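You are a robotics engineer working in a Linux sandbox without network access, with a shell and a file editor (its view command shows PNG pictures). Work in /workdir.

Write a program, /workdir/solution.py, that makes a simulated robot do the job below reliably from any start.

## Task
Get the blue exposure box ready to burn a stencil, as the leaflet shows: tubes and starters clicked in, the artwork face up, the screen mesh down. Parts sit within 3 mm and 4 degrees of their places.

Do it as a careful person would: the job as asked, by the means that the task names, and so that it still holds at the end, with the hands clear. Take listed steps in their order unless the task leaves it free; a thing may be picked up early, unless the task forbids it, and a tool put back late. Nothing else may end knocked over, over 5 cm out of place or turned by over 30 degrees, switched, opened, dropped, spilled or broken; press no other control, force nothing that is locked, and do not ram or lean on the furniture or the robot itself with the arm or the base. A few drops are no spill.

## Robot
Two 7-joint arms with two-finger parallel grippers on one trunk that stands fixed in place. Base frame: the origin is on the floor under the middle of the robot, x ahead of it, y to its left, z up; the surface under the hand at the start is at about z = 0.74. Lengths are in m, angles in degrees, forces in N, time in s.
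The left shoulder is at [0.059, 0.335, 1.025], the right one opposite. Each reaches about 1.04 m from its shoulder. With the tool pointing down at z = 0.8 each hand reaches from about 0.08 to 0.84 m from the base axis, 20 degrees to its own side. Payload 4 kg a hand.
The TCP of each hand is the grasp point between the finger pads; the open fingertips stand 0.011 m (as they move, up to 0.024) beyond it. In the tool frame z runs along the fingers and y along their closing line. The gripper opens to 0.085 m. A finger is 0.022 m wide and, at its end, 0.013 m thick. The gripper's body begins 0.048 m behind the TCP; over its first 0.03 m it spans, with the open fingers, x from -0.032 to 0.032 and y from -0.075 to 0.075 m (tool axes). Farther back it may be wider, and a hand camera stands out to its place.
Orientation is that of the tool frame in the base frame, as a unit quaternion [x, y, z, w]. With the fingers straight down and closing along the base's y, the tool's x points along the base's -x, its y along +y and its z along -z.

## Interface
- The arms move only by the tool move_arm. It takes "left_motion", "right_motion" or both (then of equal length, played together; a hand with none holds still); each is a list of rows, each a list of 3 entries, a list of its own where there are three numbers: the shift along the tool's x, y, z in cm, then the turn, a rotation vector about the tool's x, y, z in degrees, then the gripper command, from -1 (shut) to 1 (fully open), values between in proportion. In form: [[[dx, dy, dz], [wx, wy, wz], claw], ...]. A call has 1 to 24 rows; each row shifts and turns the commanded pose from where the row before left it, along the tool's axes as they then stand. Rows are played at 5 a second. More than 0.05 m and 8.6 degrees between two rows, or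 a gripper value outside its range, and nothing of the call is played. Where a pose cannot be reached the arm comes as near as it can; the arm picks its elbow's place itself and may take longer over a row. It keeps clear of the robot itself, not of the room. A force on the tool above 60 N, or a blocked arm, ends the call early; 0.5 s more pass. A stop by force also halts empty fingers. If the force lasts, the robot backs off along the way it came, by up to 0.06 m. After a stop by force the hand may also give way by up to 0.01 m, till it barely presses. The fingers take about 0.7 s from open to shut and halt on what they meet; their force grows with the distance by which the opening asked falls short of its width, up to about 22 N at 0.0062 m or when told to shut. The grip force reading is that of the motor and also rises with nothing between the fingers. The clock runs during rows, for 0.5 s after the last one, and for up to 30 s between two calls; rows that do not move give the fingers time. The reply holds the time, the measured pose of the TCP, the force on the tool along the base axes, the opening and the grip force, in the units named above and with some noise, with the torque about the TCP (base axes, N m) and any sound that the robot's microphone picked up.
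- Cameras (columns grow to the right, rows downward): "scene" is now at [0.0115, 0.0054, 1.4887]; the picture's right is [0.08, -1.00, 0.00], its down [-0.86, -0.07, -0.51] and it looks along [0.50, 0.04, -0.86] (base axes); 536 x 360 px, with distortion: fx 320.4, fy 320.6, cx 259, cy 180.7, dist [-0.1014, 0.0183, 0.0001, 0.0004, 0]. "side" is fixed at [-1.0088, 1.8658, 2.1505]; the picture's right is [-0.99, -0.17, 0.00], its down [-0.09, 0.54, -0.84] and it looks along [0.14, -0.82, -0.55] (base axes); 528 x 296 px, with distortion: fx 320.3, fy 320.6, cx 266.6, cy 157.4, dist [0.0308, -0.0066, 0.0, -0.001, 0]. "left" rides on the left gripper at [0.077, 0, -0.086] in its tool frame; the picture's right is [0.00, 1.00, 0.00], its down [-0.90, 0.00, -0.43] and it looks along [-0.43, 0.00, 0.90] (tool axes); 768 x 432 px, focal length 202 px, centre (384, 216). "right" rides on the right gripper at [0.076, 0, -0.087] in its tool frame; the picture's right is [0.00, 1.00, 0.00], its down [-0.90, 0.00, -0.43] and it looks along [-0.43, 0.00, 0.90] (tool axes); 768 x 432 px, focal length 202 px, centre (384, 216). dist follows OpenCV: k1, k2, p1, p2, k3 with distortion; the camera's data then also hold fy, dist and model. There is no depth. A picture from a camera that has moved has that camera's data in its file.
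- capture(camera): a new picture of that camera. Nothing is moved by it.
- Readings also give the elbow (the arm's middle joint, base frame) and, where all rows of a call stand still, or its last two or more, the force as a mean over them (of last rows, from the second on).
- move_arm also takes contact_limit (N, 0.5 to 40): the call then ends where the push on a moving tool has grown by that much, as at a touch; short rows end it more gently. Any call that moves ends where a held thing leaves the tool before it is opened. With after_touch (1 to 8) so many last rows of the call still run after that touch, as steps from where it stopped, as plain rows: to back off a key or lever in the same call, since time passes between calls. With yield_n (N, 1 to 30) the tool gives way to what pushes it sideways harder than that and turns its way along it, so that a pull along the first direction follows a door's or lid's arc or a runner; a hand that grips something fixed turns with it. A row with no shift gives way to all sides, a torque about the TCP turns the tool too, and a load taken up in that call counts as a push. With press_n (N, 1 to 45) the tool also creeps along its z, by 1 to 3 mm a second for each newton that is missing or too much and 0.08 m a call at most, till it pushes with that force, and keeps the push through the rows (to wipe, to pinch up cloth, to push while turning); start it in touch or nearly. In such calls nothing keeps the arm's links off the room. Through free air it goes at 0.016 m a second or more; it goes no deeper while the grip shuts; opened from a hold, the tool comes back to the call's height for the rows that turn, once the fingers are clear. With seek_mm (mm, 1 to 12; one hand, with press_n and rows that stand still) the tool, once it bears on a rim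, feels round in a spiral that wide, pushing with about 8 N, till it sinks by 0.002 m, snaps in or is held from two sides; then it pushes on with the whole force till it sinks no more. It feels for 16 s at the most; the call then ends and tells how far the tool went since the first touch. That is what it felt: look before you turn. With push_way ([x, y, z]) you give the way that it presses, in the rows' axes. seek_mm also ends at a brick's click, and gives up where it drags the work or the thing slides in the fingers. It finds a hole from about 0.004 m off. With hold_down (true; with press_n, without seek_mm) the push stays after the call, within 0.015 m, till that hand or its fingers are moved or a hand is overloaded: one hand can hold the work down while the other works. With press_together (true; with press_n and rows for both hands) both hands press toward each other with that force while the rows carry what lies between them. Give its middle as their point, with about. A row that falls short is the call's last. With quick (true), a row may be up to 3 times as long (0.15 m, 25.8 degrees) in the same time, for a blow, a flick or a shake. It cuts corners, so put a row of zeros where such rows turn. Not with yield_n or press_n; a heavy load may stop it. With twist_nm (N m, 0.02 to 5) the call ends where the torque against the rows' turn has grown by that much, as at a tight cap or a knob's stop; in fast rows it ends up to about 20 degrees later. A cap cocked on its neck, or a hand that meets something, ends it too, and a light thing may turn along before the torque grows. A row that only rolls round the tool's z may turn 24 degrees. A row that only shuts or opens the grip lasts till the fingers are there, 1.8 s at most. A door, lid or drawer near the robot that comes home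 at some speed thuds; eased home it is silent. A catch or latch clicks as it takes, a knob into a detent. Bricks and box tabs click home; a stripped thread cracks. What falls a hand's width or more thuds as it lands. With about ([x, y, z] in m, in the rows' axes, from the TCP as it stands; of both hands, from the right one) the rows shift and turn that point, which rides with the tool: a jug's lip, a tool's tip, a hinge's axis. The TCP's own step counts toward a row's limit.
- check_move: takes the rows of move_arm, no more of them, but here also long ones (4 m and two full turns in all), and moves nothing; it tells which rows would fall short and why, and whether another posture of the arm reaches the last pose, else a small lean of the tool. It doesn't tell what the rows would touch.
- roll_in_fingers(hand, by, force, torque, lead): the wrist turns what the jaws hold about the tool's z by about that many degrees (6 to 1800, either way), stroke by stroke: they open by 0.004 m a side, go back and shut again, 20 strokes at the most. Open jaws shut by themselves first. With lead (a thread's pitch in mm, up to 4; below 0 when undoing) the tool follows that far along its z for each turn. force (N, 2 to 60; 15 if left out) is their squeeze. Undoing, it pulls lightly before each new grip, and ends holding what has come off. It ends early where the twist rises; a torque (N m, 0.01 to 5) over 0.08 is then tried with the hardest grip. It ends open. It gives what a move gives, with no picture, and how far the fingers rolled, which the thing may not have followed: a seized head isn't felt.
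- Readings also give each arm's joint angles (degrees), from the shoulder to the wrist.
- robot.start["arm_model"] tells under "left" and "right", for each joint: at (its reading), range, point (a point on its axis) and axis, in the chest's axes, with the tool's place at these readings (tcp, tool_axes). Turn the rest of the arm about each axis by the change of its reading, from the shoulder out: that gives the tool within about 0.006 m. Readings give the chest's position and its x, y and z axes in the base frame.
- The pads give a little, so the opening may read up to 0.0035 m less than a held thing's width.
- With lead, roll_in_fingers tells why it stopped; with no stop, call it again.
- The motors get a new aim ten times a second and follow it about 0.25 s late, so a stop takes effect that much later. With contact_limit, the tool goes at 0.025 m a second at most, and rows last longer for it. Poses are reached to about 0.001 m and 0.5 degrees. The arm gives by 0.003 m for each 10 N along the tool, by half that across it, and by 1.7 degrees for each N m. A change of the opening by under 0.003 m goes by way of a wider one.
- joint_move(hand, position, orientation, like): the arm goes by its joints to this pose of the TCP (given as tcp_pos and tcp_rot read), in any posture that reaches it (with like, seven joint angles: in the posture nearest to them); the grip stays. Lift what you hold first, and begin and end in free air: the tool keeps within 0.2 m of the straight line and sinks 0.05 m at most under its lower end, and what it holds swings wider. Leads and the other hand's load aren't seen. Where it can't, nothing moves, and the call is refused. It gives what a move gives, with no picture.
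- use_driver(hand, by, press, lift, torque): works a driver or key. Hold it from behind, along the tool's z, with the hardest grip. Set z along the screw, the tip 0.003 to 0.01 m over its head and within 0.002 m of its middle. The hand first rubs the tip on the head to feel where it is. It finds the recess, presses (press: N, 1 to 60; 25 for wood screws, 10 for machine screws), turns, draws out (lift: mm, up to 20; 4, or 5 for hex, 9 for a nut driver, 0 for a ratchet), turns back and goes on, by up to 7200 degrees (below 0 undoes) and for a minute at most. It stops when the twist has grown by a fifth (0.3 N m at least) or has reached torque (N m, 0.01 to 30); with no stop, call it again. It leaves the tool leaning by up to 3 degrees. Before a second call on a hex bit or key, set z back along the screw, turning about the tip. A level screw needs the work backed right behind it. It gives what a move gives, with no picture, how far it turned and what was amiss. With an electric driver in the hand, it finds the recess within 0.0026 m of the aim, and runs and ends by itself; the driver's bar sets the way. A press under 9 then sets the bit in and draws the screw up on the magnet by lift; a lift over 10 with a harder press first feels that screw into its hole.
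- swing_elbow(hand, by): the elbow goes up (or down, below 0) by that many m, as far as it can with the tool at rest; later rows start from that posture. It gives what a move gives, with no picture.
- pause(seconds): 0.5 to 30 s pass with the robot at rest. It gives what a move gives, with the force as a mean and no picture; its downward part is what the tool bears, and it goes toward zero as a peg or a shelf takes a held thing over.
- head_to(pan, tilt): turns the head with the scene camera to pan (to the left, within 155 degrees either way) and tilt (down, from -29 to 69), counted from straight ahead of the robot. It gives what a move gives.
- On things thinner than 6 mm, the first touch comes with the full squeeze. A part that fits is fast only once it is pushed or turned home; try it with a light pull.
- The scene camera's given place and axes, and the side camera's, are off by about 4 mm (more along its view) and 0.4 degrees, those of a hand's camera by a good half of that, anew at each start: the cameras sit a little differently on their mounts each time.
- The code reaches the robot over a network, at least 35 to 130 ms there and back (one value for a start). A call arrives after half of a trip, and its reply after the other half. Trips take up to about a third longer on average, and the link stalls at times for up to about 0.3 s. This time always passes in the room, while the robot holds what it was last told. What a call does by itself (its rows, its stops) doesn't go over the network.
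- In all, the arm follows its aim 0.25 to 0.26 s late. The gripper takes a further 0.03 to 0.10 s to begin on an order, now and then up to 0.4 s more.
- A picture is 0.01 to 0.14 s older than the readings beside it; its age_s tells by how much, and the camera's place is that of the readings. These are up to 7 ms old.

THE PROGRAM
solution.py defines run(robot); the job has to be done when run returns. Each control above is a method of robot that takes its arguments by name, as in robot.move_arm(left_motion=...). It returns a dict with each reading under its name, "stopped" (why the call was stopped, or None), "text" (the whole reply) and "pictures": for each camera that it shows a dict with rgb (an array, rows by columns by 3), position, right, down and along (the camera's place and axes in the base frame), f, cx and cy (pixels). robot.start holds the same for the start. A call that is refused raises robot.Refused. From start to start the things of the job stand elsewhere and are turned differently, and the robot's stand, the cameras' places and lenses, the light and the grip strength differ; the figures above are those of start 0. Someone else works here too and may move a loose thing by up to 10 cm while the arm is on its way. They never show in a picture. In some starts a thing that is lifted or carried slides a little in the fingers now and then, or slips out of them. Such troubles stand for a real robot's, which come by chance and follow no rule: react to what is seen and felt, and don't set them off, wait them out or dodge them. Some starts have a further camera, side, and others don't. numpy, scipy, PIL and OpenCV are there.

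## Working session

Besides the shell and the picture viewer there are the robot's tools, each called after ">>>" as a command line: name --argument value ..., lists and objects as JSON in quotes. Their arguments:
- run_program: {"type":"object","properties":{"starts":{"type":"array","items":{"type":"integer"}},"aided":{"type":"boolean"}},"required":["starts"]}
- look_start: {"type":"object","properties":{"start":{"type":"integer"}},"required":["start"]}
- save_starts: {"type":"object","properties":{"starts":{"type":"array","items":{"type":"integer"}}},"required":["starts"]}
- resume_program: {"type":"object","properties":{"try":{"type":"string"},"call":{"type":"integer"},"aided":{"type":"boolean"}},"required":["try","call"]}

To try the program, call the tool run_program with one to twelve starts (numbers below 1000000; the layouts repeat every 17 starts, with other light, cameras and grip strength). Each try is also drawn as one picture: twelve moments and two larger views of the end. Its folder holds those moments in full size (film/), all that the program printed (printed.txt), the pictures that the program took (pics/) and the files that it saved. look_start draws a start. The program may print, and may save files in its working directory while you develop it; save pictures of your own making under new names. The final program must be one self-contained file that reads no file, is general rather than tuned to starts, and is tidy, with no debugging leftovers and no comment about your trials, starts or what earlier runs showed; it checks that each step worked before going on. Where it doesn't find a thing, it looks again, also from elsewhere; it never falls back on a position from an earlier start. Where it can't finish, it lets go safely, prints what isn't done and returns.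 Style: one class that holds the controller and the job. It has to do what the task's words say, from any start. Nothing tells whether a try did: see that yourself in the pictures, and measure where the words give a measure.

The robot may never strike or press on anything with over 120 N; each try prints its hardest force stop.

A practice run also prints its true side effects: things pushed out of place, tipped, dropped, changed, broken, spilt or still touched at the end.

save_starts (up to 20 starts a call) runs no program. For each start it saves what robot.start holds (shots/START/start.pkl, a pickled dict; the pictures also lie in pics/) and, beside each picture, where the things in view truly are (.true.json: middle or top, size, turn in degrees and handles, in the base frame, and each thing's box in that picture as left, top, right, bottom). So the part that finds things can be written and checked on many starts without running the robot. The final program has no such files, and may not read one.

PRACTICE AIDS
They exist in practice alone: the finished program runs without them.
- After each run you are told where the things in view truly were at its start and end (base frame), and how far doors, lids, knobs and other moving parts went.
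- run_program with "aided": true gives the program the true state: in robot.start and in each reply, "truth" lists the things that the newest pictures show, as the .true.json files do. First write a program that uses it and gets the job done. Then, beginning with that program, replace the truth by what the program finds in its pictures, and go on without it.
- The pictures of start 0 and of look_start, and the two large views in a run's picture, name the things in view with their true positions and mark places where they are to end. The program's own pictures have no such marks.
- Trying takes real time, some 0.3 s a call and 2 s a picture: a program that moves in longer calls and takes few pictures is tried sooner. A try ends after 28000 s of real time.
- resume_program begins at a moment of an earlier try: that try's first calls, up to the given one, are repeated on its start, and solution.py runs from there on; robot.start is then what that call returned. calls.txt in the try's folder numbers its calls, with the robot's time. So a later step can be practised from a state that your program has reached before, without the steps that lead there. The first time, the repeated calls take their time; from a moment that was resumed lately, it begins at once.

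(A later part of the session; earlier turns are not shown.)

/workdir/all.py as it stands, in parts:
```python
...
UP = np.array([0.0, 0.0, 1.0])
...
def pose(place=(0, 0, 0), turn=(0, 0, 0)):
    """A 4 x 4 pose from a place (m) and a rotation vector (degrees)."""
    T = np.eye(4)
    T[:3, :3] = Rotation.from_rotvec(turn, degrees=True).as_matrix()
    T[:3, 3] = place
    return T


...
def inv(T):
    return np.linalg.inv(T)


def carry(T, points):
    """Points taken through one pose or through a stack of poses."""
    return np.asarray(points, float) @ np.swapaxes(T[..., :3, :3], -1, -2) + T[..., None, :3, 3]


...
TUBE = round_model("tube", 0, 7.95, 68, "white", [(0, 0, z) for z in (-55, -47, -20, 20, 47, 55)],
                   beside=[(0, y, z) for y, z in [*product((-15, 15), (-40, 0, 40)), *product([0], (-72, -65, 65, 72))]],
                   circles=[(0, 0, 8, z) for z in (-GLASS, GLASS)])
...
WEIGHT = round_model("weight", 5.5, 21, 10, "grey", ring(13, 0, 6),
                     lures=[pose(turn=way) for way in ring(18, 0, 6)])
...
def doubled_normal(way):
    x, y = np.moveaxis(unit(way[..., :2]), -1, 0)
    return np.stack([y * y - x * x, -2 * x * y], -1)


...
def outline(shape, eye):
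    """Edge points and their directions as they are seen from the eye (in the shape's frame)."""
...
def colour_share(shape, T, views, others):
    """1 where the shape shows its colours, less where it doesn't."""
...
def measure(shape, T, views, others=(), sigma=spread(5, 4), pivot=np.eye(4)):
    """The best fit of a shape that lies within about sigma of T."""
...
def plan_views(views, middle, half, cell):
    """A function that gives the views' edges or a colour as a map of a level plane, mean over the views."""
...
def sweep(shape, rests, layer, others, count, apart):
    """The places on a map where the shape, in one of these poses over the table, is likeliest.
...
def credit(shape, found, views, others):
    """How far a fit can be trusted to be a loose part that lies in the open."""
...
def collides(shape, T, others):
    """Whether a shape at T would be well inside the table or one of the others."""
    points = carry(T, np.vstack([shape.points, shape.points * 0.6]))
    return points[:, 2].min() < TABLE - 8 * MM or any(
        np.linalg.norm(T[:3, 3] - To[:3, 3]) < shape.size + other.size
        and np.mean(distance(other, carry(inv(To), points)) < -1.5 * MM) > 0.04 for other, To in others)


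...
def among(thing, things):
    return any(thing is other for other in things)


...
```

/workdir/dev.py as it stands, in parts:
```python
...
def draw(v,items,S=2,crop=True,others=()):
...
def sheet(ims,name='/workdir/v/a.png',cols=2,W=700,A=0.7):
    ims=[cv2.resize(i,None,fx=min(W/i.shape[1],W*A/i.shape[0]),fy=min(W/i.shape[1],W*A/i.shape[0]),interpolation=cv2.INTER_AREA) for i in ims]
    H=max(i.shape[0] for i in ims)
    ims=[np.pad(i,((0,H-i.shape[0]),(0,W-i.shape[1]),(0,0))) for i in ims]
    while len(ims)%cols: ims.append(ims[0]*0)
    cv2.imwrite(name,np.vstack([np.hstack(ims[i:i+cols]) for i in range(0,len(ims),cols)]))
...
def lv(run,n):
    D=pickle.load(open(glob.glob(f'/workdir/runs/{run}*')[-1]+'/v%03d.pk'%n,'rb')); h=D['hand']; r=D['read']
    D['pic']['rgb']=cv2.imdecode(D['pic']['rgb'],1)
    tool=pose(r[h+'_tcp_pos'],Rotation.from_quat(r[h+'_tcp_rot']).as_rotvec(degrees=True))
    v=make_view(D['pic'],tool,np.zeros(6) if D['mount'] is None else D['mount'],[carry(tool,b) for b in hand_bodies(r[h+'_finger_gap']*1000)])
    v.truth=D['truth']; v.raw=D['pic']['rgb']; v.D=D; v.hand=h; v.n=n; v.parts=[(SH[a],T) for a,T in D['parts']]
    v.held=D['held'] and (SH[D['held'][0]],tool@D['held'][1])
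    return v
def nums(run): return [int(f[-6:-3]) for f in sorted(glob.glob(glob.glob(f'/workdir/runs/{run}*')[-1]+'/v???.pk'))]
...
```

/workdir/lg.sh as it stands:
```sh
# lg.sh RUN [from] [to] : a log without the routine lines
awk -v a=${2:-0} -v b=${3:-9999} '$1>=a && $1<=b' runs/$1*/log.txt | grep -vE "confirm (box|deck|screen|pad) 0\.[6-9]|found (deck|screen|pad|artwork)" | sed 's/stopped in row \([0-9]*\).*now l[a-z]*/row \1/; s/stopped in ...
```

View /workdir/v/a.png

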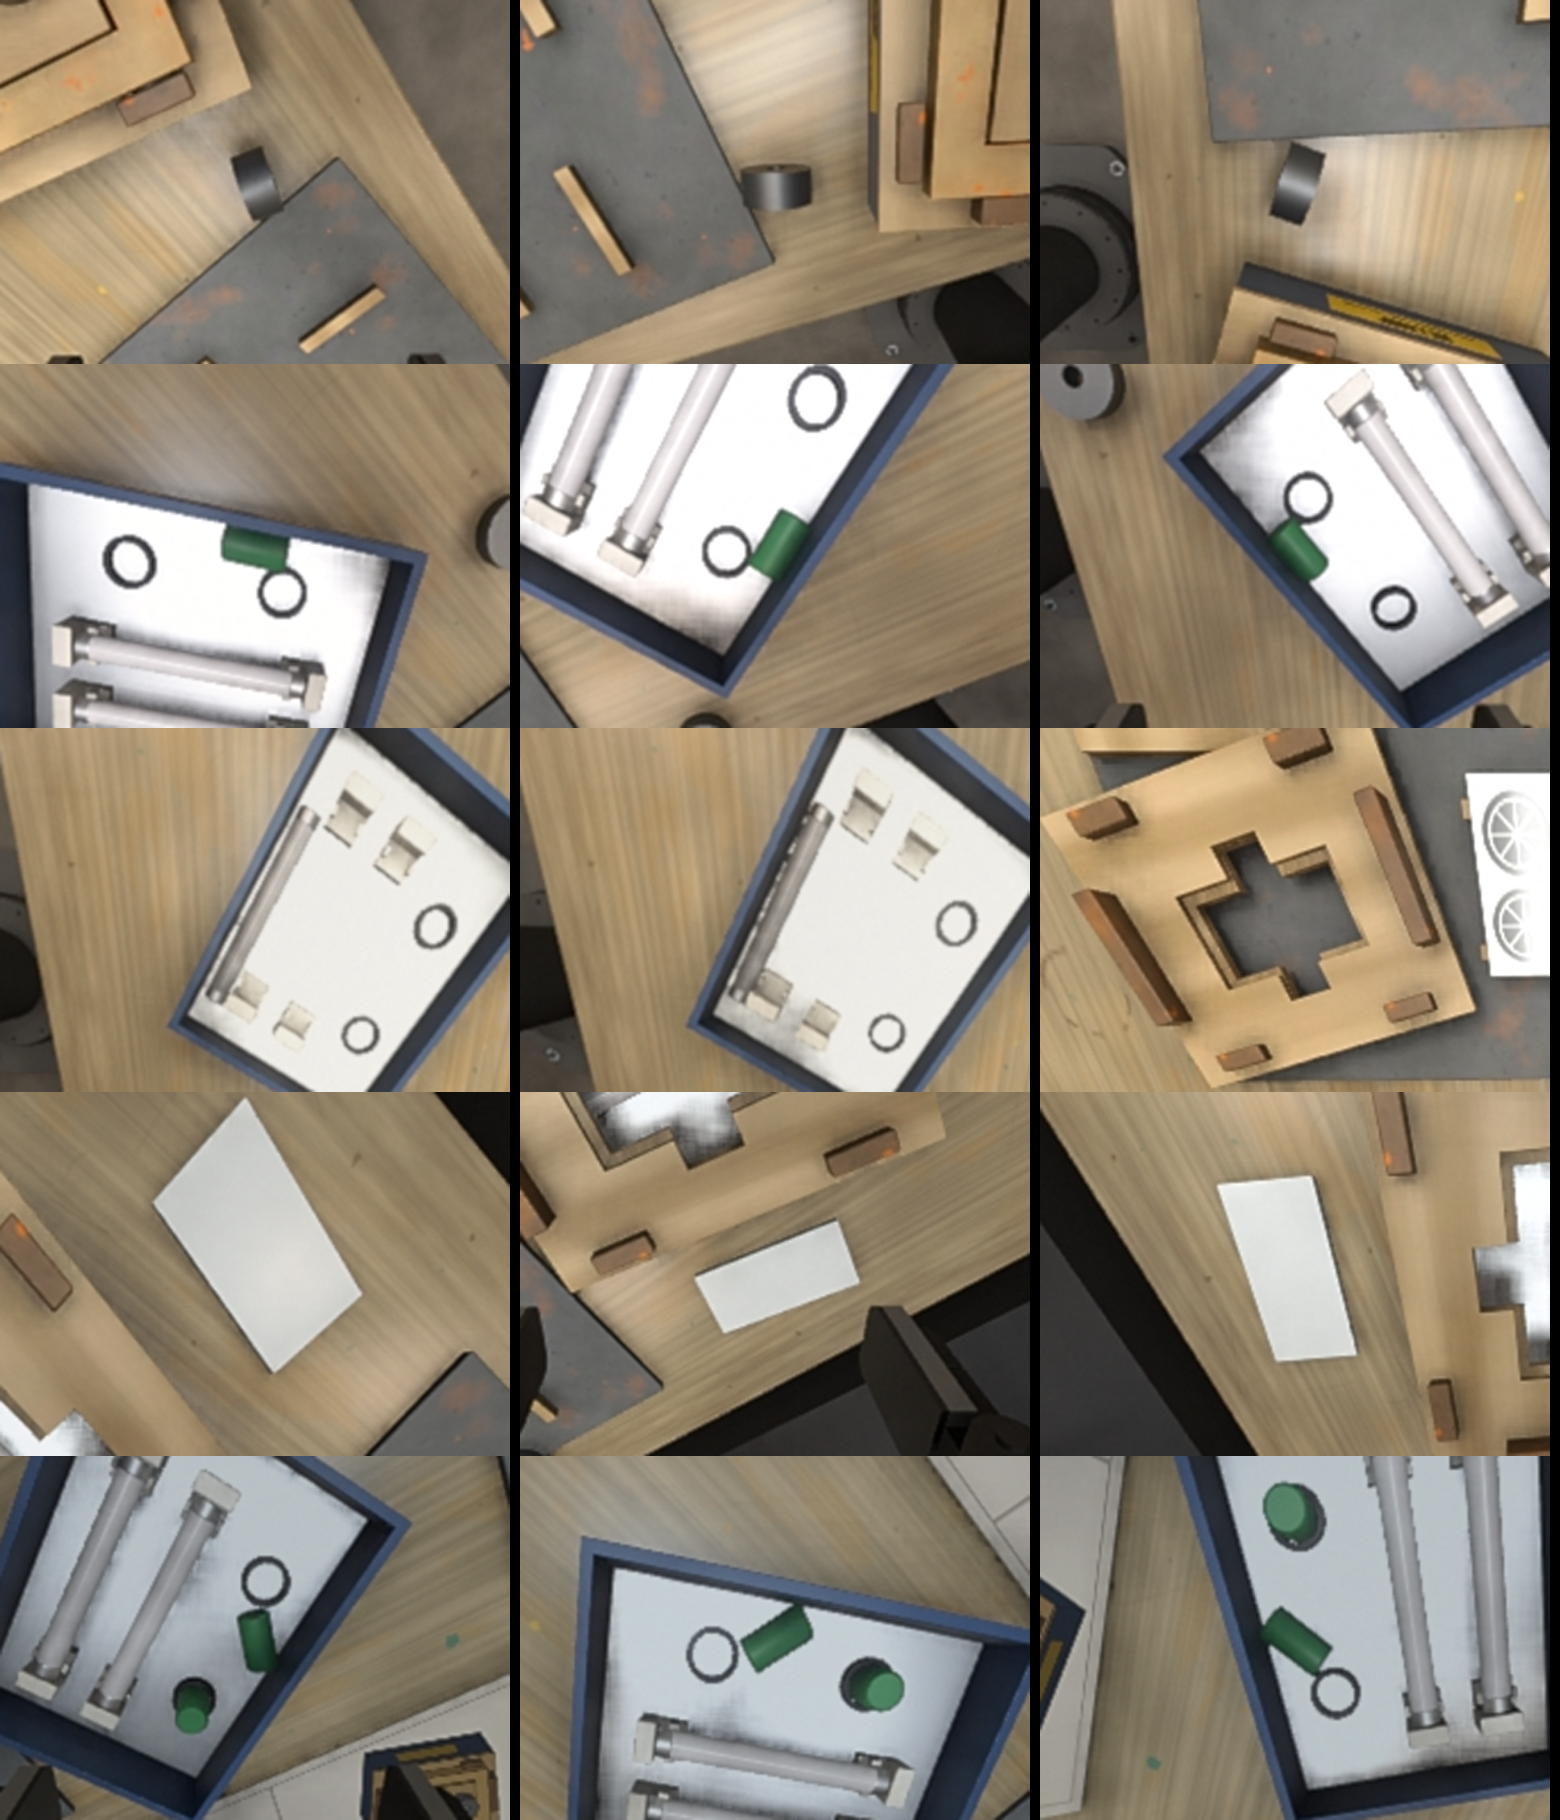

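```bash
cd /workdir
cat > q13.py <<'E'
from dev import *
def tp(sh,t): # candidates from truth
    return [pose(t['centre'],[0,0,a])@pose(turn=(0,90,0)) for a in range(0,180,10)]
for run,ns,sh,name in (('024_start69',[718,723,726],WEIGHT,'weight'),('024_start72',[n for n in nums('024_start72') if 96<n<112][:3],TUBE,'tube'),('024_start72',[n for n in nums('024_start72') if 150<n<190][-3:],TUBE,'tube')):
    V=[lv(run,n) for n in ns]; t=[t for v in V for t in v.truth if name in t['name'] and abs(t['centre'][2]-0.761)<0.004]
    print(run,ns,t[:1])
    if not t: continue
    t=t[0]; oth=[p for p in V[0].parts if p[0] is not sh or among(p,V[0].parts[:V[0].D['nstack']])]
    f=max((measure(sh,T,V,oth) for T in tp(sh,t)),key=lambda f:f.score)
    print('score %.2f credit %.2f colour %.2f'%(f.score,credit(sh,f,V,oth),colour_share(sh,f.T,V,oth)),f.count,f.T[:3,3]-t['centre'],f.T[:3,2],collides(sh,f.T,oth))
    table=plan_views(V,np.array(t['centre'][:2]),(0.22,0.22),0.0035)
    for T in sweep(sh,sh.tumbled,table,oth,6,True): print('   ',((T[:3,3]-t['centre'])*1000).round(),T[:3,2], '%.2f'%measure(sh,T,V,oth).score)
    if sh is WEIGHT: sheet([draw(v,[(sh,f.T)],4,others=oth) for v in V],cols=3,W=400)
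E
python q13.py; sh lg.sh 024_start72 96 165 | grep -v held | head -30;  sh lg.sh 024_start69 709 900 | grep -v held | head -30
```

```text
024_start69 [718, 723, 726] [{'name': 'ring weight', 'centre': [0.454, 0.232, 0.759], 'size': [0.042, 0.042, 0.02], 'yaw': -107.0, 'tilt': 90, 'foot_top_z': [0.732, 0.787]}]
score 0.65 credit 0.65 colour 1.00 543 [-0.  0.  0.] [-0.96  0.29 -0.02] False
    [63. 36.  2.] [0. 1. 0.] 0.42
    [-3. 99.  2.] [0. 1. 0.] 0.28
    [21. 95.  2.] [0. 1. 0.] 0.19
    [123.  71.   2.] [0. 1. 0.] 0.31
    [-3. 18.  2.] [0.26 0.97 0.  ] 0.31
    [ 32. 102.   2.] [-0.26  0.97  0.  ] 0.21
024_start72 [103, 107, 111] [{'name': 'lamp tube', 'centre': [0.526, 0.074, 0.763], 'size': [0.136, 0.016, 0.016], 'yaw': -121.0, 'tilt': 171, 'foot_top_z': [0.754, 0.772]}]
score 0.66 credit 0.56 colour 1.00 361 [ 0. -0. -0.] [0.51 0.86 0.02] False
    [   8. -164.   10.] [0.91 0.16 0.37] 0.40
    [  22. -182.  -15.] [ 1.   -0.03  0.  ] 0.47
    [ -17. -164.   10.] [-0.91  0.16  0.37] 0.30
    [-49. 130.  10.] [ 0.93 -0.   -0.37] 0.04
    [-77. 126.  10.] [ 0.93 -0.   -0.37] 0.07
    [137. 197.  10.] [ 0.93 -0.   -0.37] 0.07
024_start72 [182, 185, 187] [{'name': 'lamp tube', 'centre': [0.526, 0.074, 0.763], 'size': [0.136, 0.016, 0.016], 'yaw': -121.0, 'tilt': 171, 'foot_top_z': [0.754, 0.772]}]
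score 0.00 credit 0.00 colour 1.00 0 [0. 0. 0.] [1. 0. 0.] False
    [  14. -178.   10.] [ 0.93 -0.   -0.37] 0.42
    [  42. -182.   10.] [-0.91  0.16 -0.37] 0.45
    [  -6. -182.   10.] [ 0.93 -0.   -0.37] 0.41
    [  32. -160.  -15.] [-0.95  0.31  0.  ] 0.23
    [  64. -178.   10.] [-0.91  0.16  0.37] 0.23
    [ 112. -139.  -15.] [0.62 0.79 0.  ] 0.13
 96 DROPPED tube
 98 LOST at [0.48 0.05 0.89] gap 0.3
 98 SETBACK the tube slipped out of the fingers
111 found tube 0.57 [0.53 0.07 0.76] up 0.02 e(1.1 -0.3 -1.4)
111 SETBACK the tube couldn't be gripped
113    swing [ 62  42  37  62 -24  82 -97] [  59   41   29   62  -18   81 -100]
160 stack box 0.81 e(0.5 0.0 -0.0)
160 found tube 0.50 [ 0.55 -0.1   0.74] up 0.03 e(0.1 -0.8 -2.9)
160 found weight 0.84 [0.39 0.48 0.76] up 0.95 e(-0.7 -0.4 -0.3)
160 found weight 0.83 [0.61 0.53 0.75] up 1.00 e(0.1 -0.2 0.4)
160 found starter 0.77 [ 0.62 -0.41  0.77] up 1.00 e(0.2 -0.9 -1.0)
160 found starter 0.82 [ 0.4  -0.27  0.77] up 1.00 e(0.9 -0.3 -1.0)
709 DROPPED weight
711 LOST at [0.45 0.21 0.88] gap 0.2
711 SETBACK the weight slipped out of the fingers
759 stack pad 0.68 e(-0.3 0.5 1.2)
791 stack pad 0.69 e(0.3 1.0 2.2)
823 stack pad 0.71 e(0.5 1.0 2.4)
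823 SETBACK no weight was found
856 stack pad 0.71 e(-2.3 -0.4 7.5)
888 stack pad 0.70 e(0.6 0.2 1.6)
888 found weight 0.64 [0.6  0.27 0.82] up 0.10 e(102.3 2.1 63.7)
888 plan weight left 17.2 [0.01 0.   0.02] gc 2.2 tilt 54 roll 100
899  confirm weight 0.10 354 [3.8 4.4 0.2|-0.3 0.3 0.2] e(101.9 2.3 64.0)
899 SETBACK the weight isn't where it was
```

```bash
cd /workdir && cat > q14.py <<'E'
from dev import *
run='024_start69'; V=[lv(run,n) for n in (718,723,726)]; c=np.array([0.454,0.232,0.759]); sh=WEIGHT
oth=[p for p in V[0].parts[:V[0].D['nstack']]]
f=measure(sh,pose(c,[0,0,163])@pose(turn=(0,90,0)),V,oth)
layer=plan_views(V,c[:2],(0.12,0.12),0.0035)
ims=[]
for lev in (2,6,10,12):
    a,b=layer(lev); g=layer(lev,'grey')[0]
    im=np.dstack([128+127*a,128+127*b,255*g]).clip(0,255).astype(np.uint8); ims.append(cv2.resize(im,None,fx=6,fy=6,interpolation=cv2.INTER_NEAREST))
T=f.T.copy(); T[:3,3]=(0,0,0.021)
points,ways=outline(sh,carry(inv(T),[UP*50])[0]); points,ways=carry(T,points),ways@T[:3,:3].T
level=np.flatnonzero(np.abs(ways[:,2])<0.7); some=level[::len(level)//60+1]
r=c0=round(0.12/0.0035); tot=[]
for p,n in zip(points[some],doubled_normal(ways[some])):
    L=layer(round(p[2]/0.0035)); dx,dy=np.round(p[:2]/0.0035).astype(int); tot.append(n[0]*L[0][r+dy,c0+dx]+n[1]*L[1][r+dy,c0+dx])
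print(np.c_[points[some]*1000,tot].round(1).T); print(np.mean(tot))
sheet(ims+[draw(v,[(sh,f.T)],4,others=oth) for v in V],cols=4,W=400,A=1)
E
python q14.py
```

```text
[[ 10.1   9.2   8.5   8.8   9.7  10.5  -9.   -9.9 -10.7 -10.3  -9.5  -8.6  11.7  10.8   9.9   9.    8.2   7.3   6.5   5.8   5.4   6.1   6.8   7.7   8.5   9.4  10.3  11.2  12.   12.8  13.5  13.6
   12.9  12.1 -13.7 -13.  -12.3 -11.4 -10.6  -9.7  -8.8  -7.9  -7.1  -6.3  -5.6   2.7  -0.3  -3.2  -6.2  -9.1 -12.  -15.   13.5  10.6   7.6   4.7   1.7  -1.2]
 [ -1.2  -4.1  -6.6  -5.3  -2.5   0.1   4.6   1.8  -0.7   0.6   3.3   6.    3.6   0.8  -2.1  -5.   -7.8 -10.6 -13.2 -15.6 -16.3 -14.  -11.5  -8.8  -6.   -3.1  -0.2   2.7   5.4   7.9  10.2   9.9
    7.5   5.  -10.4  -8.1  -5.6  -2.9  -0.1   2.8   5.7   8.5  11.2  13.8  16.1 -22.8 -21.9 -21.  -20.1 -19.2 -18.3 -17.4  17.8  18.7  19.6  20.5  21.4  22.3]
 [ 15.8  15.7  17.1  26.   26.5  25.5  15.8  15.6  17.   25.9  26.4  25.4   1.2   0.4   0.1   0.2   0.7   1.6   3.    4.7  36.7  38.5  40.   41.1  41.8  42.   41.8  41.2  40.2  38.7  36.9   4.9
    3.1   1.7  36.6  38.5  39.9  41.   41.7  42.   41.8  41.1  40.1  38.6  36.8  21.1  21.   21.   21.   21.   21.   21.   21.   21.   21.   21.   21.   21. ]
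 [  0.1   0.3   0.    0.4   0.2   0.2  -0.   -0.   -0.2  -0.3   0.1  -0.2  -0.1  -0.    0.3   0.3   0.1   0.3   0.6   0.6   0.7   0.7   0.4   0.4   0.1   0.4   0.4   0.2   0.2   0.6   0.6   0.4
    0.5  -0.1   0.6   0.6   0.6  -0.1  -0.    0.3   0.1  -0.3  -0.5  -0.1   0.1  -0.2   0.4   0.7   0.7   0.7   0.7   0.4  -0.3   0.2   0.6   0.6   0.6   0.6]]
0.25667623639117787
```

View /workdir/v/a.png

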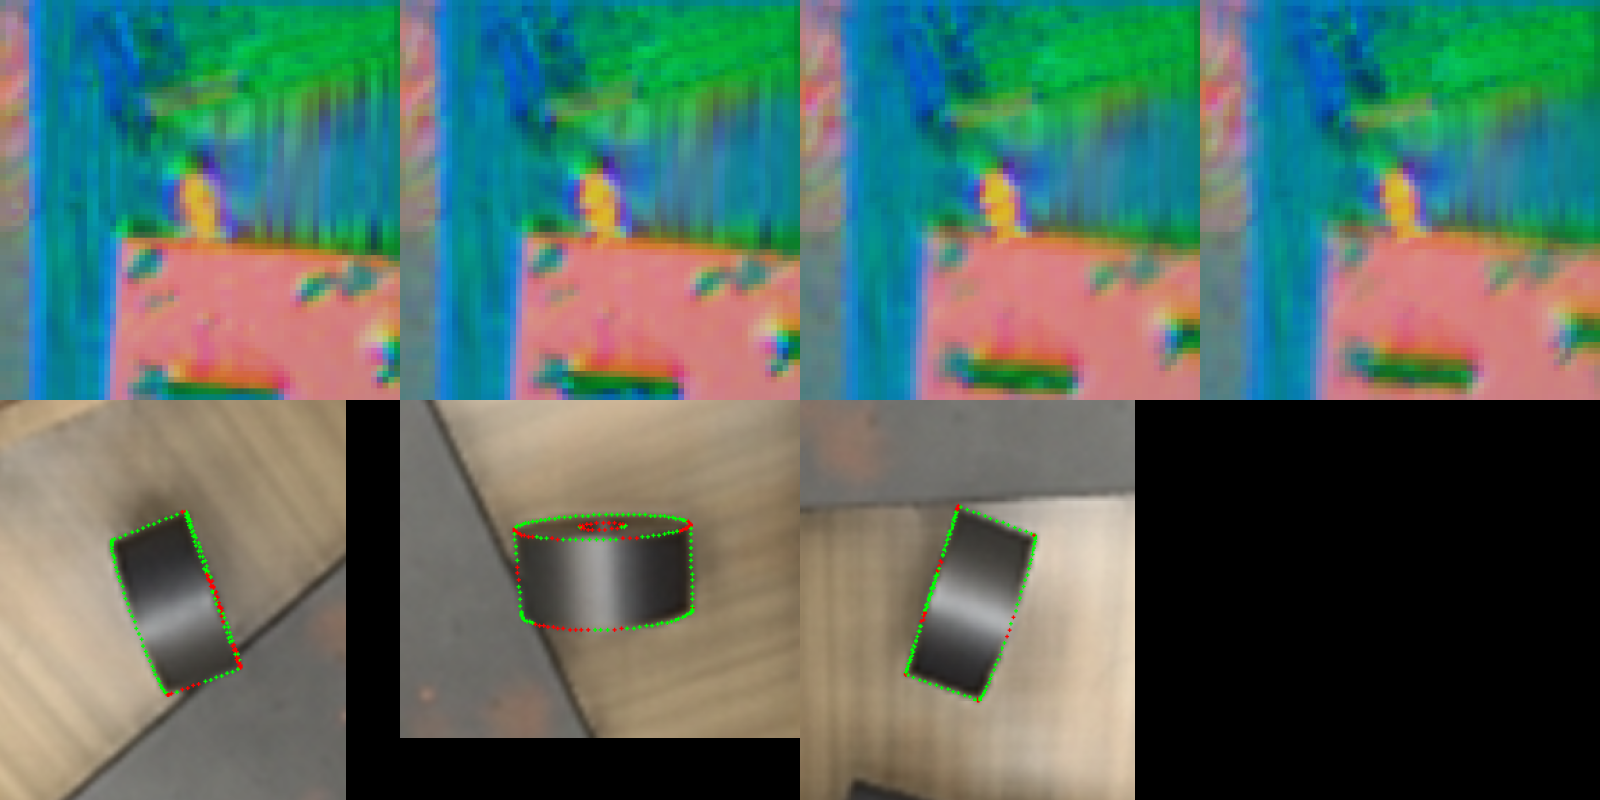

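```bash
cd /workdir; ls; wc -l src/*.py
```

```text
all.py
base.py
body.py
build.py
col.py
collect.py
dev.py
devtail.py
drop.py
e1.py
e2.py
e3.py
ed.py
ends.py
extra.py
fitlib.py
g1.py
geo.py
he0.pkl
ik.py
lay.py
lg.sh
meas.py
mkres.py
o1.txt
o2.txt
old
par.sh
pics
prof.py
q1.py
q10.py
q11.py
q12.py
q13.py
q14.py
q2.py
q3.py
q4.py
q5.py
q6.py
q7.py
q8.py
q9.py
res.py
runs
shots
solution.py
src
src_016
start0
summ.sh
sw.py
t1.py
t2.py
t3.py
t4.py
t5.py
t6.py
t7.py
t8.py
t9.py
v
x1.py
  256 src/a_shapes.py
  426 src/b_vision.py
  193 src/c_hand.py
  722 src/d_job.py
 1597 total
```

```bash
cd /workdir; cat src/a_shapes.py
```

```text
"""Gets the blue exposure box ready to burn a stencil.

Every part is a small solid model whose edges are fitted to the pictures of the hand cameras.
Each is gripped where the hand has room, measured again in the fingers, lowered into its seat
by touch and checked there before the next one is fetched.
"""
import re
from collections import Counter
from contextlib import suppress
from copy import copy
from functools import lru_cache
from itertools import combinations, product
from operator import itemgetter
from types import SimpleNamespace

import cv2
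import numpy as np
from scipy.ndimage import maximum_filter1d
from scipy.spatial import ConvexHull
from scipy.spatial.transform import Rotation

MM = 0.001
FIXED = 0.001
TABLE, BOARD, CEILING = 0.74, 0.008, 1.05
UP = np.array([0.0, 0.0, 1.0])
DOWN = np.diag([-1.0, 1.0, -1.0, 1.0])
SIDE = {"left": 1, "right": -1}
OPEN = 85.0
UPPER_ARM, FOREARM, WRIST = 0.4208, 0.3145, 0.3095
SHORTEST, LONGEST = 0.25, 0.725
WORK_AREA = (0.55, 0.05), (0.42, 0.72), 0.0035
SURVEY_LINES = (0.52, 0.6, 0.46)
MAP_CORNER, MAP_CELL, MAP_SIZE = (0.0, -0.9), 0.005, (240, 360)
first = itemgetter(0)


# ---------------------------------------------------------------- poses

def pose(place=(0, 0, 0), turn=(0, 0, 0)):
    """A 4 x 4 pose from a place (m) and a rotation vector (degrees)."""
    T = np.eye(4)
    T[:3, :3] = Rotation.from_rotvec(turn, degrees=True).as_matrix()
    T[:3, 3] = place
    return T


def spot(x=0.0, y=0.0, z=0.0, turn=(0, 0, 0)):
    """A pose from a place in mm."""
    return pose(np.array([x, y, z]) * MM, turn)


def spin(degrees):
    return pose(turn=(0, 0, degrees))


def spins(step, end=180):
    return [spin(degrees) for degrees in np.arange(0, end, step)]


def inv(T):
    return np.linalg.inv(T)


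def carry(T, points):
    """Points taken through one pose or through a stack of poses."""
    return np.asarray(points, float) @ np.swapaxes(T[..., :3, :3], -1, -2) + T[..., None, :3, 3]


def raised(T, height):
    return pose(UP * height) @ T


def levelled(T):
    return pose(T[:3, 3], heading(T[:3, 0]) * UP)


def nudged(T, step):
    """T turned (step[:3], rad) and shifted (step[3:], m) in its own axes; steps may be stacked."""
    D = np.tile(np.eye(4), step.shape[:-1] + (1, 1))
    D[..., :3, :3] = Rotation.from_rotvec(step[..., :3]).as_matrix()
    D[..., :3, 3] = step[..., 3:]
    return T @ D


def step_between(A, B):
    D = inv(A) @ B
    return np.r_[Rotation.from_matrix(D[:3, :3]).as_rotvec(), D[:3, 3]]


def spread(degrees, millimetres):
    """Six standard deviations in the units of a step."""
    return np.r_[np.radians(degrees) * np.ones(3), np.multiply(millimetres, MM) * np.ones(3)]


def wrap(degrees):
    return (degrees + 180.0) % 360.0 - 180.0


def heading(way):
    return np.degrees(np.arctan2(way[..., 1], way[..., 0]))


def angle(a, b):
    return np.degrees(np.arctan2(np.linalg.norm(np.cross(a, b), axis=-1), np.sum(a * b, -1)))


def unit(v):
    return v / (np.linalg.norm(v, axis=-1, keepdims=True) + 1e-12)


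# ---------------------------------------------------------------- models of the parts (mm)

def oblong(x0, x1, y0, y1):
    return [(x0, y0), (x1, y0), (x1, y1), (x0, y1)]


def cross(long_x, long_y, notch_x, notch_y):
    half = [(long_x, -long_y), (long_x, long_y), (notch_x, long_y), (notch_x, notch_y),
            (-notch_x, notch_y), (-notch_x, long_y)]
    return half + [(-x, -y) for x, y in half]


def loop(corners, z):
    return [((*a, z), (*b, z)) for a, b in zip(corners, corners[1:] + corners[:1])]


def edges(*blocks):
    lines = []
    for *plan, z0, z1 in blocks:
        corners = oblong(*plan)
        lines += loop(corners, z0) + loop(corners, z1) + [((*c, z0), (*c, z1)) for c in corners]
    return lines


def both_ends(*blocks):
    return [b for x0, x1, *rest in blocks for b in ((x0, x1, *rest), (-x1, -x0, *rest))]


def both_sides(*blocks):
    return [b for x0, x1, y0, y1, *z in blocks for b in ((x0, x1, y0, y1, *z), (x0, x1, -y1, -y0, *z))]


def walls(outer_x, outer_y, inner_x, inner_y, z0, z1):
    return (both_ends((inner_x, outer_x, -outer_y, outer_y, z0, z1))
            + both_sides((-outer_x, outer_x, inner_y, outer_y, z0, z1)))


def ring(radius, z, count, x=0.0):
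    turns = np.arange(count) * 2 * np.pi / count
    return [(x + radius * np.cos(a), radius * np.sin(a), z) for a in turns]


def model(name, rests, twins, lines=(), blocks=(), drums=(), circles=(), tints=(), beside=(), step=3.0,
          lures=(), tumbled=(), chamfer=0.0):
    """Edge samples and solids of a part.

    blocks: (x0, x1, y0, y1, z0, z1); drums: (x, y, bore, radius, z0, z1);
    circles: (x, y, radius, z); tints: (colour, points that show it);
    beside: points next to it that lack its first colour while it lies loose;
    chamfer: how far the rims are cut back, which leaves blunt edges that show only in outline;
    lures: offsets at which a fit can look right and be wrong;
    rests, tumbled: poses on a floor, the right way up and not; twins: turns that leave it the same.
    """
    points, ways = [], []
    for a, b in np.array(lines, float).reshape(-1, 2, 3):
        count = int(np.linalg.norm(b - a) / step)
        points += [a + (b - a) * (i + 0.5) / count for i in range(count)]
        ways += [unit(b - a)] * count
    rims = [(x, y, r, z) for x, y, bore, radius, z0, z1 in drums
            for r in (bore, radius) if r for z in (z0, z1)]
    for x, y, r, z in [*circles, *rims]:
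        for way in np.array(ring(1.0, 0.0, max(12, int(2 * np.pi * r / step)))):
            points.append(np.array([x, y, z]) + r * way)
            ways.append(np.cross(UP, way))
    points = np.array(points) * MM
    leaning = [rest @ pose(turn=way) for rest in rests[::2] for way in ring(22, 0, 4)]
    return SimpleNamespace(
        name=name, rests=rests, twins=np.array(twins), points=points, ways=np.array(ways), step=step * MM, lures=lures,
        tumbled=[raised(T, -carry(T, points)[:, 2].min()) for T in [*tumbled, *leaning]],
        blocks=np.array(blocks, float).reshape(-1, 6) * MM,
        drums=np.array(drums, float).reshape(-1, 6) * MM,
        tints=[(colour, np.array(where, float) * MM) for colour, where in tints],
        beside=np.array(beside, float).reshape(-1, 3) * MM,
        blunt=np.abs(np.abs(points[:, 2]) - points[:, 2].max() + chamfer * MM) < 0.1 * chamfer * MM,
        size=np.linalg.norm(points, axis=1).max(), round=not len(blocks))


def box_model():
    holders = []
    for y in TUBE_ROWS:
        holders += both_ends((69.2, 80, y - 11.4, y + 11.4, 15, 43.5), (52.4, 69.2, y - 11.4, y + 11.4, 15, 25),
                             (57.5, 63, y + 8.6, y + 11.4, 25, 34), (57.5, 63, y - 11.4, y - 8.6, 25, 34))
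    inside = oblong(-104, 104, -79, 79)
    return model(
        "box", spins(3, 360), [np.eye(4)],
        edges((-110, 110, -85, 85, 0, 62), *holders) + loop(inside, 62) + loop(inside, 15),
        walls(110, 85, 104, 79, 0, 62) + holders + [(-110, 110, -85, 85, 0, 15)],
        [(x, y, 11.2, 14.7, 15, 22.5) for x, y in SOCKETS],
        tints=[("blue", [(x, y, 58) for x, y in product((-107, 0, 107), (-82, 0, 82)) if x or y])])


def deck_model():
    blocks = both_ends((92, 104.5, -40, 40, 13, 31), *both_sides((51, 85, 67, 78, 13, 22)))
    plate = walls(110, 85, 55.8, 46, 6, 13) + both_ends(*both_sides((16, 110, 28.8, 85, 6, 13)))
    lines = (edges((-110, 110, -85, 85, 7, 13), *blocks)
             + loop(cross(55.8, 28.8, 16, 46), 13) + loop(cross(50, 23, 16, 46), 6.5))
    return model("deck", spins(3), HALF_TURNS, lines, blocks + plate,
                 tints=[("wood", [(x, y, 13) for x, y in product((-72, -34, 34, 72), (-50, 50))])])


def artwork_model():
    plate = (-55, 55, -28, 28, 0, 6)
    return model("artwork", spins(5), HALF_TURNS, edges(plate), [plate],
                 circles=[(x, 0, r, 6) for x, r in product((-25.3, 25.3), (18.4, 22))],
                 tints=[("white", [(x, y, 6) for x, y in product((-48, 0, 48), (-21, 21))])])


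def screen_model():
    lines = (edges((-90, 90, -65, 65, 0, 20)) + loop(oblong(-68, 68, -43, 43), 20)
             + loop(oblong(-64, 64, -39, 39), 0.5))
    return model("screen", spins(4), HALF_TURNS, lines, walls(90, 65, 68, 43, 0, 20) + [(-68, 68, -43, 43, 0, 0.45)],
                 tints=[("teal", [(x, y, 0.5) for x, y in product((-45, 0, 45), (-20, 20))])])


def pad_model():
    wood, foam = (-66.4, 66.4, -41.3, 41.3, 13, 22.5), (-66, 66, -41, 41, 0, 13)
    posts = [(0, 8.8, 1.0, 54.8)] + [(x, 5, 2, 48.5) for x in PEGS]
    return model("pad", spins(5), HALF_TURNS, loop(oblong(*wood[:4]), 22.5) + loop(oblong(*foam[:4]), 0), [wood, foam],
                 [(x, 0, 0, radius, 22.5, top - chamfer) for x, radius, chamfer, top in posts],
                 [(x, 0, radius - chamfer, top) for x, radius, chamfer, top in posts], step=2.0,
                 tints=[("red", ring(3, 48, 4)), ("wood", [(x, y, 22.5) for x, y in product((-22, 22), (-28, 28))])])


def round_model(name, bore, radius, half, colour, where, chamfer=0.0, **more):
    """A turned part with its axis along z and its origin in its middle."""
    drums = [(0, 0, bore, radius - cut, chamfer - cut - half, half - chamfer + cut) for cut in {0.0, chamfer}]
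    standing = [spot(z=half)] if half < 2 * radius else []
    lying = [T @ spot(z=radius, turn=(0, 90, 0)) for T in spins(15 if standing else 5)]
    twins = [pose(turn=(end, 0, 0)) @ T for end in (0, 180) for T in spins(7.5, 360)]
    return model(name, standing or lying, twins, drums=drums, tints=[(colour, where)], step=1.5,
                 tumbled=lying if standing else [], chamfer=chamfer, **more)


HALF_TURNS = [np.eye(4), spin(180)]
GLASS = 59.6
TUBE_ROWS = (46.0, 4.0)
SOCKETS = ((-45.2, -46.4), (45.2, -46.4))
PEGS = (-42.8, 42.8)
BOX, DECK, ARTWORK, SCREEN, PAD = box_model(), deck_model(), artwork_model(), screen_model(), pad_model()
TUBE = round_model("tube", 0, 7.95, 68, "white", [(0, 0, z) for z in (-55, -47, -20, 20, 47, 55)],
                   beside=[(0, y, z) for y, z in [*product((-15, 15), (-40, 0, 40)), *product([0], (-72, -65, 65, 72))]],
                   circles=[(0, 0, 8, z) for z in (-GLASS, GLASS)])
STARTER = round_model("starter", 0, 10.35, 18, "green", ring(4, 10, 3) + ring(4, -10, 3), chamfer=1.5)
WEIGHT = round_model("weight", 5.5, 21, 10, "grey", ring(13, 0, 6),
                     lures=[pose(turn=way) for way in ring(18, 0, 6)])
```

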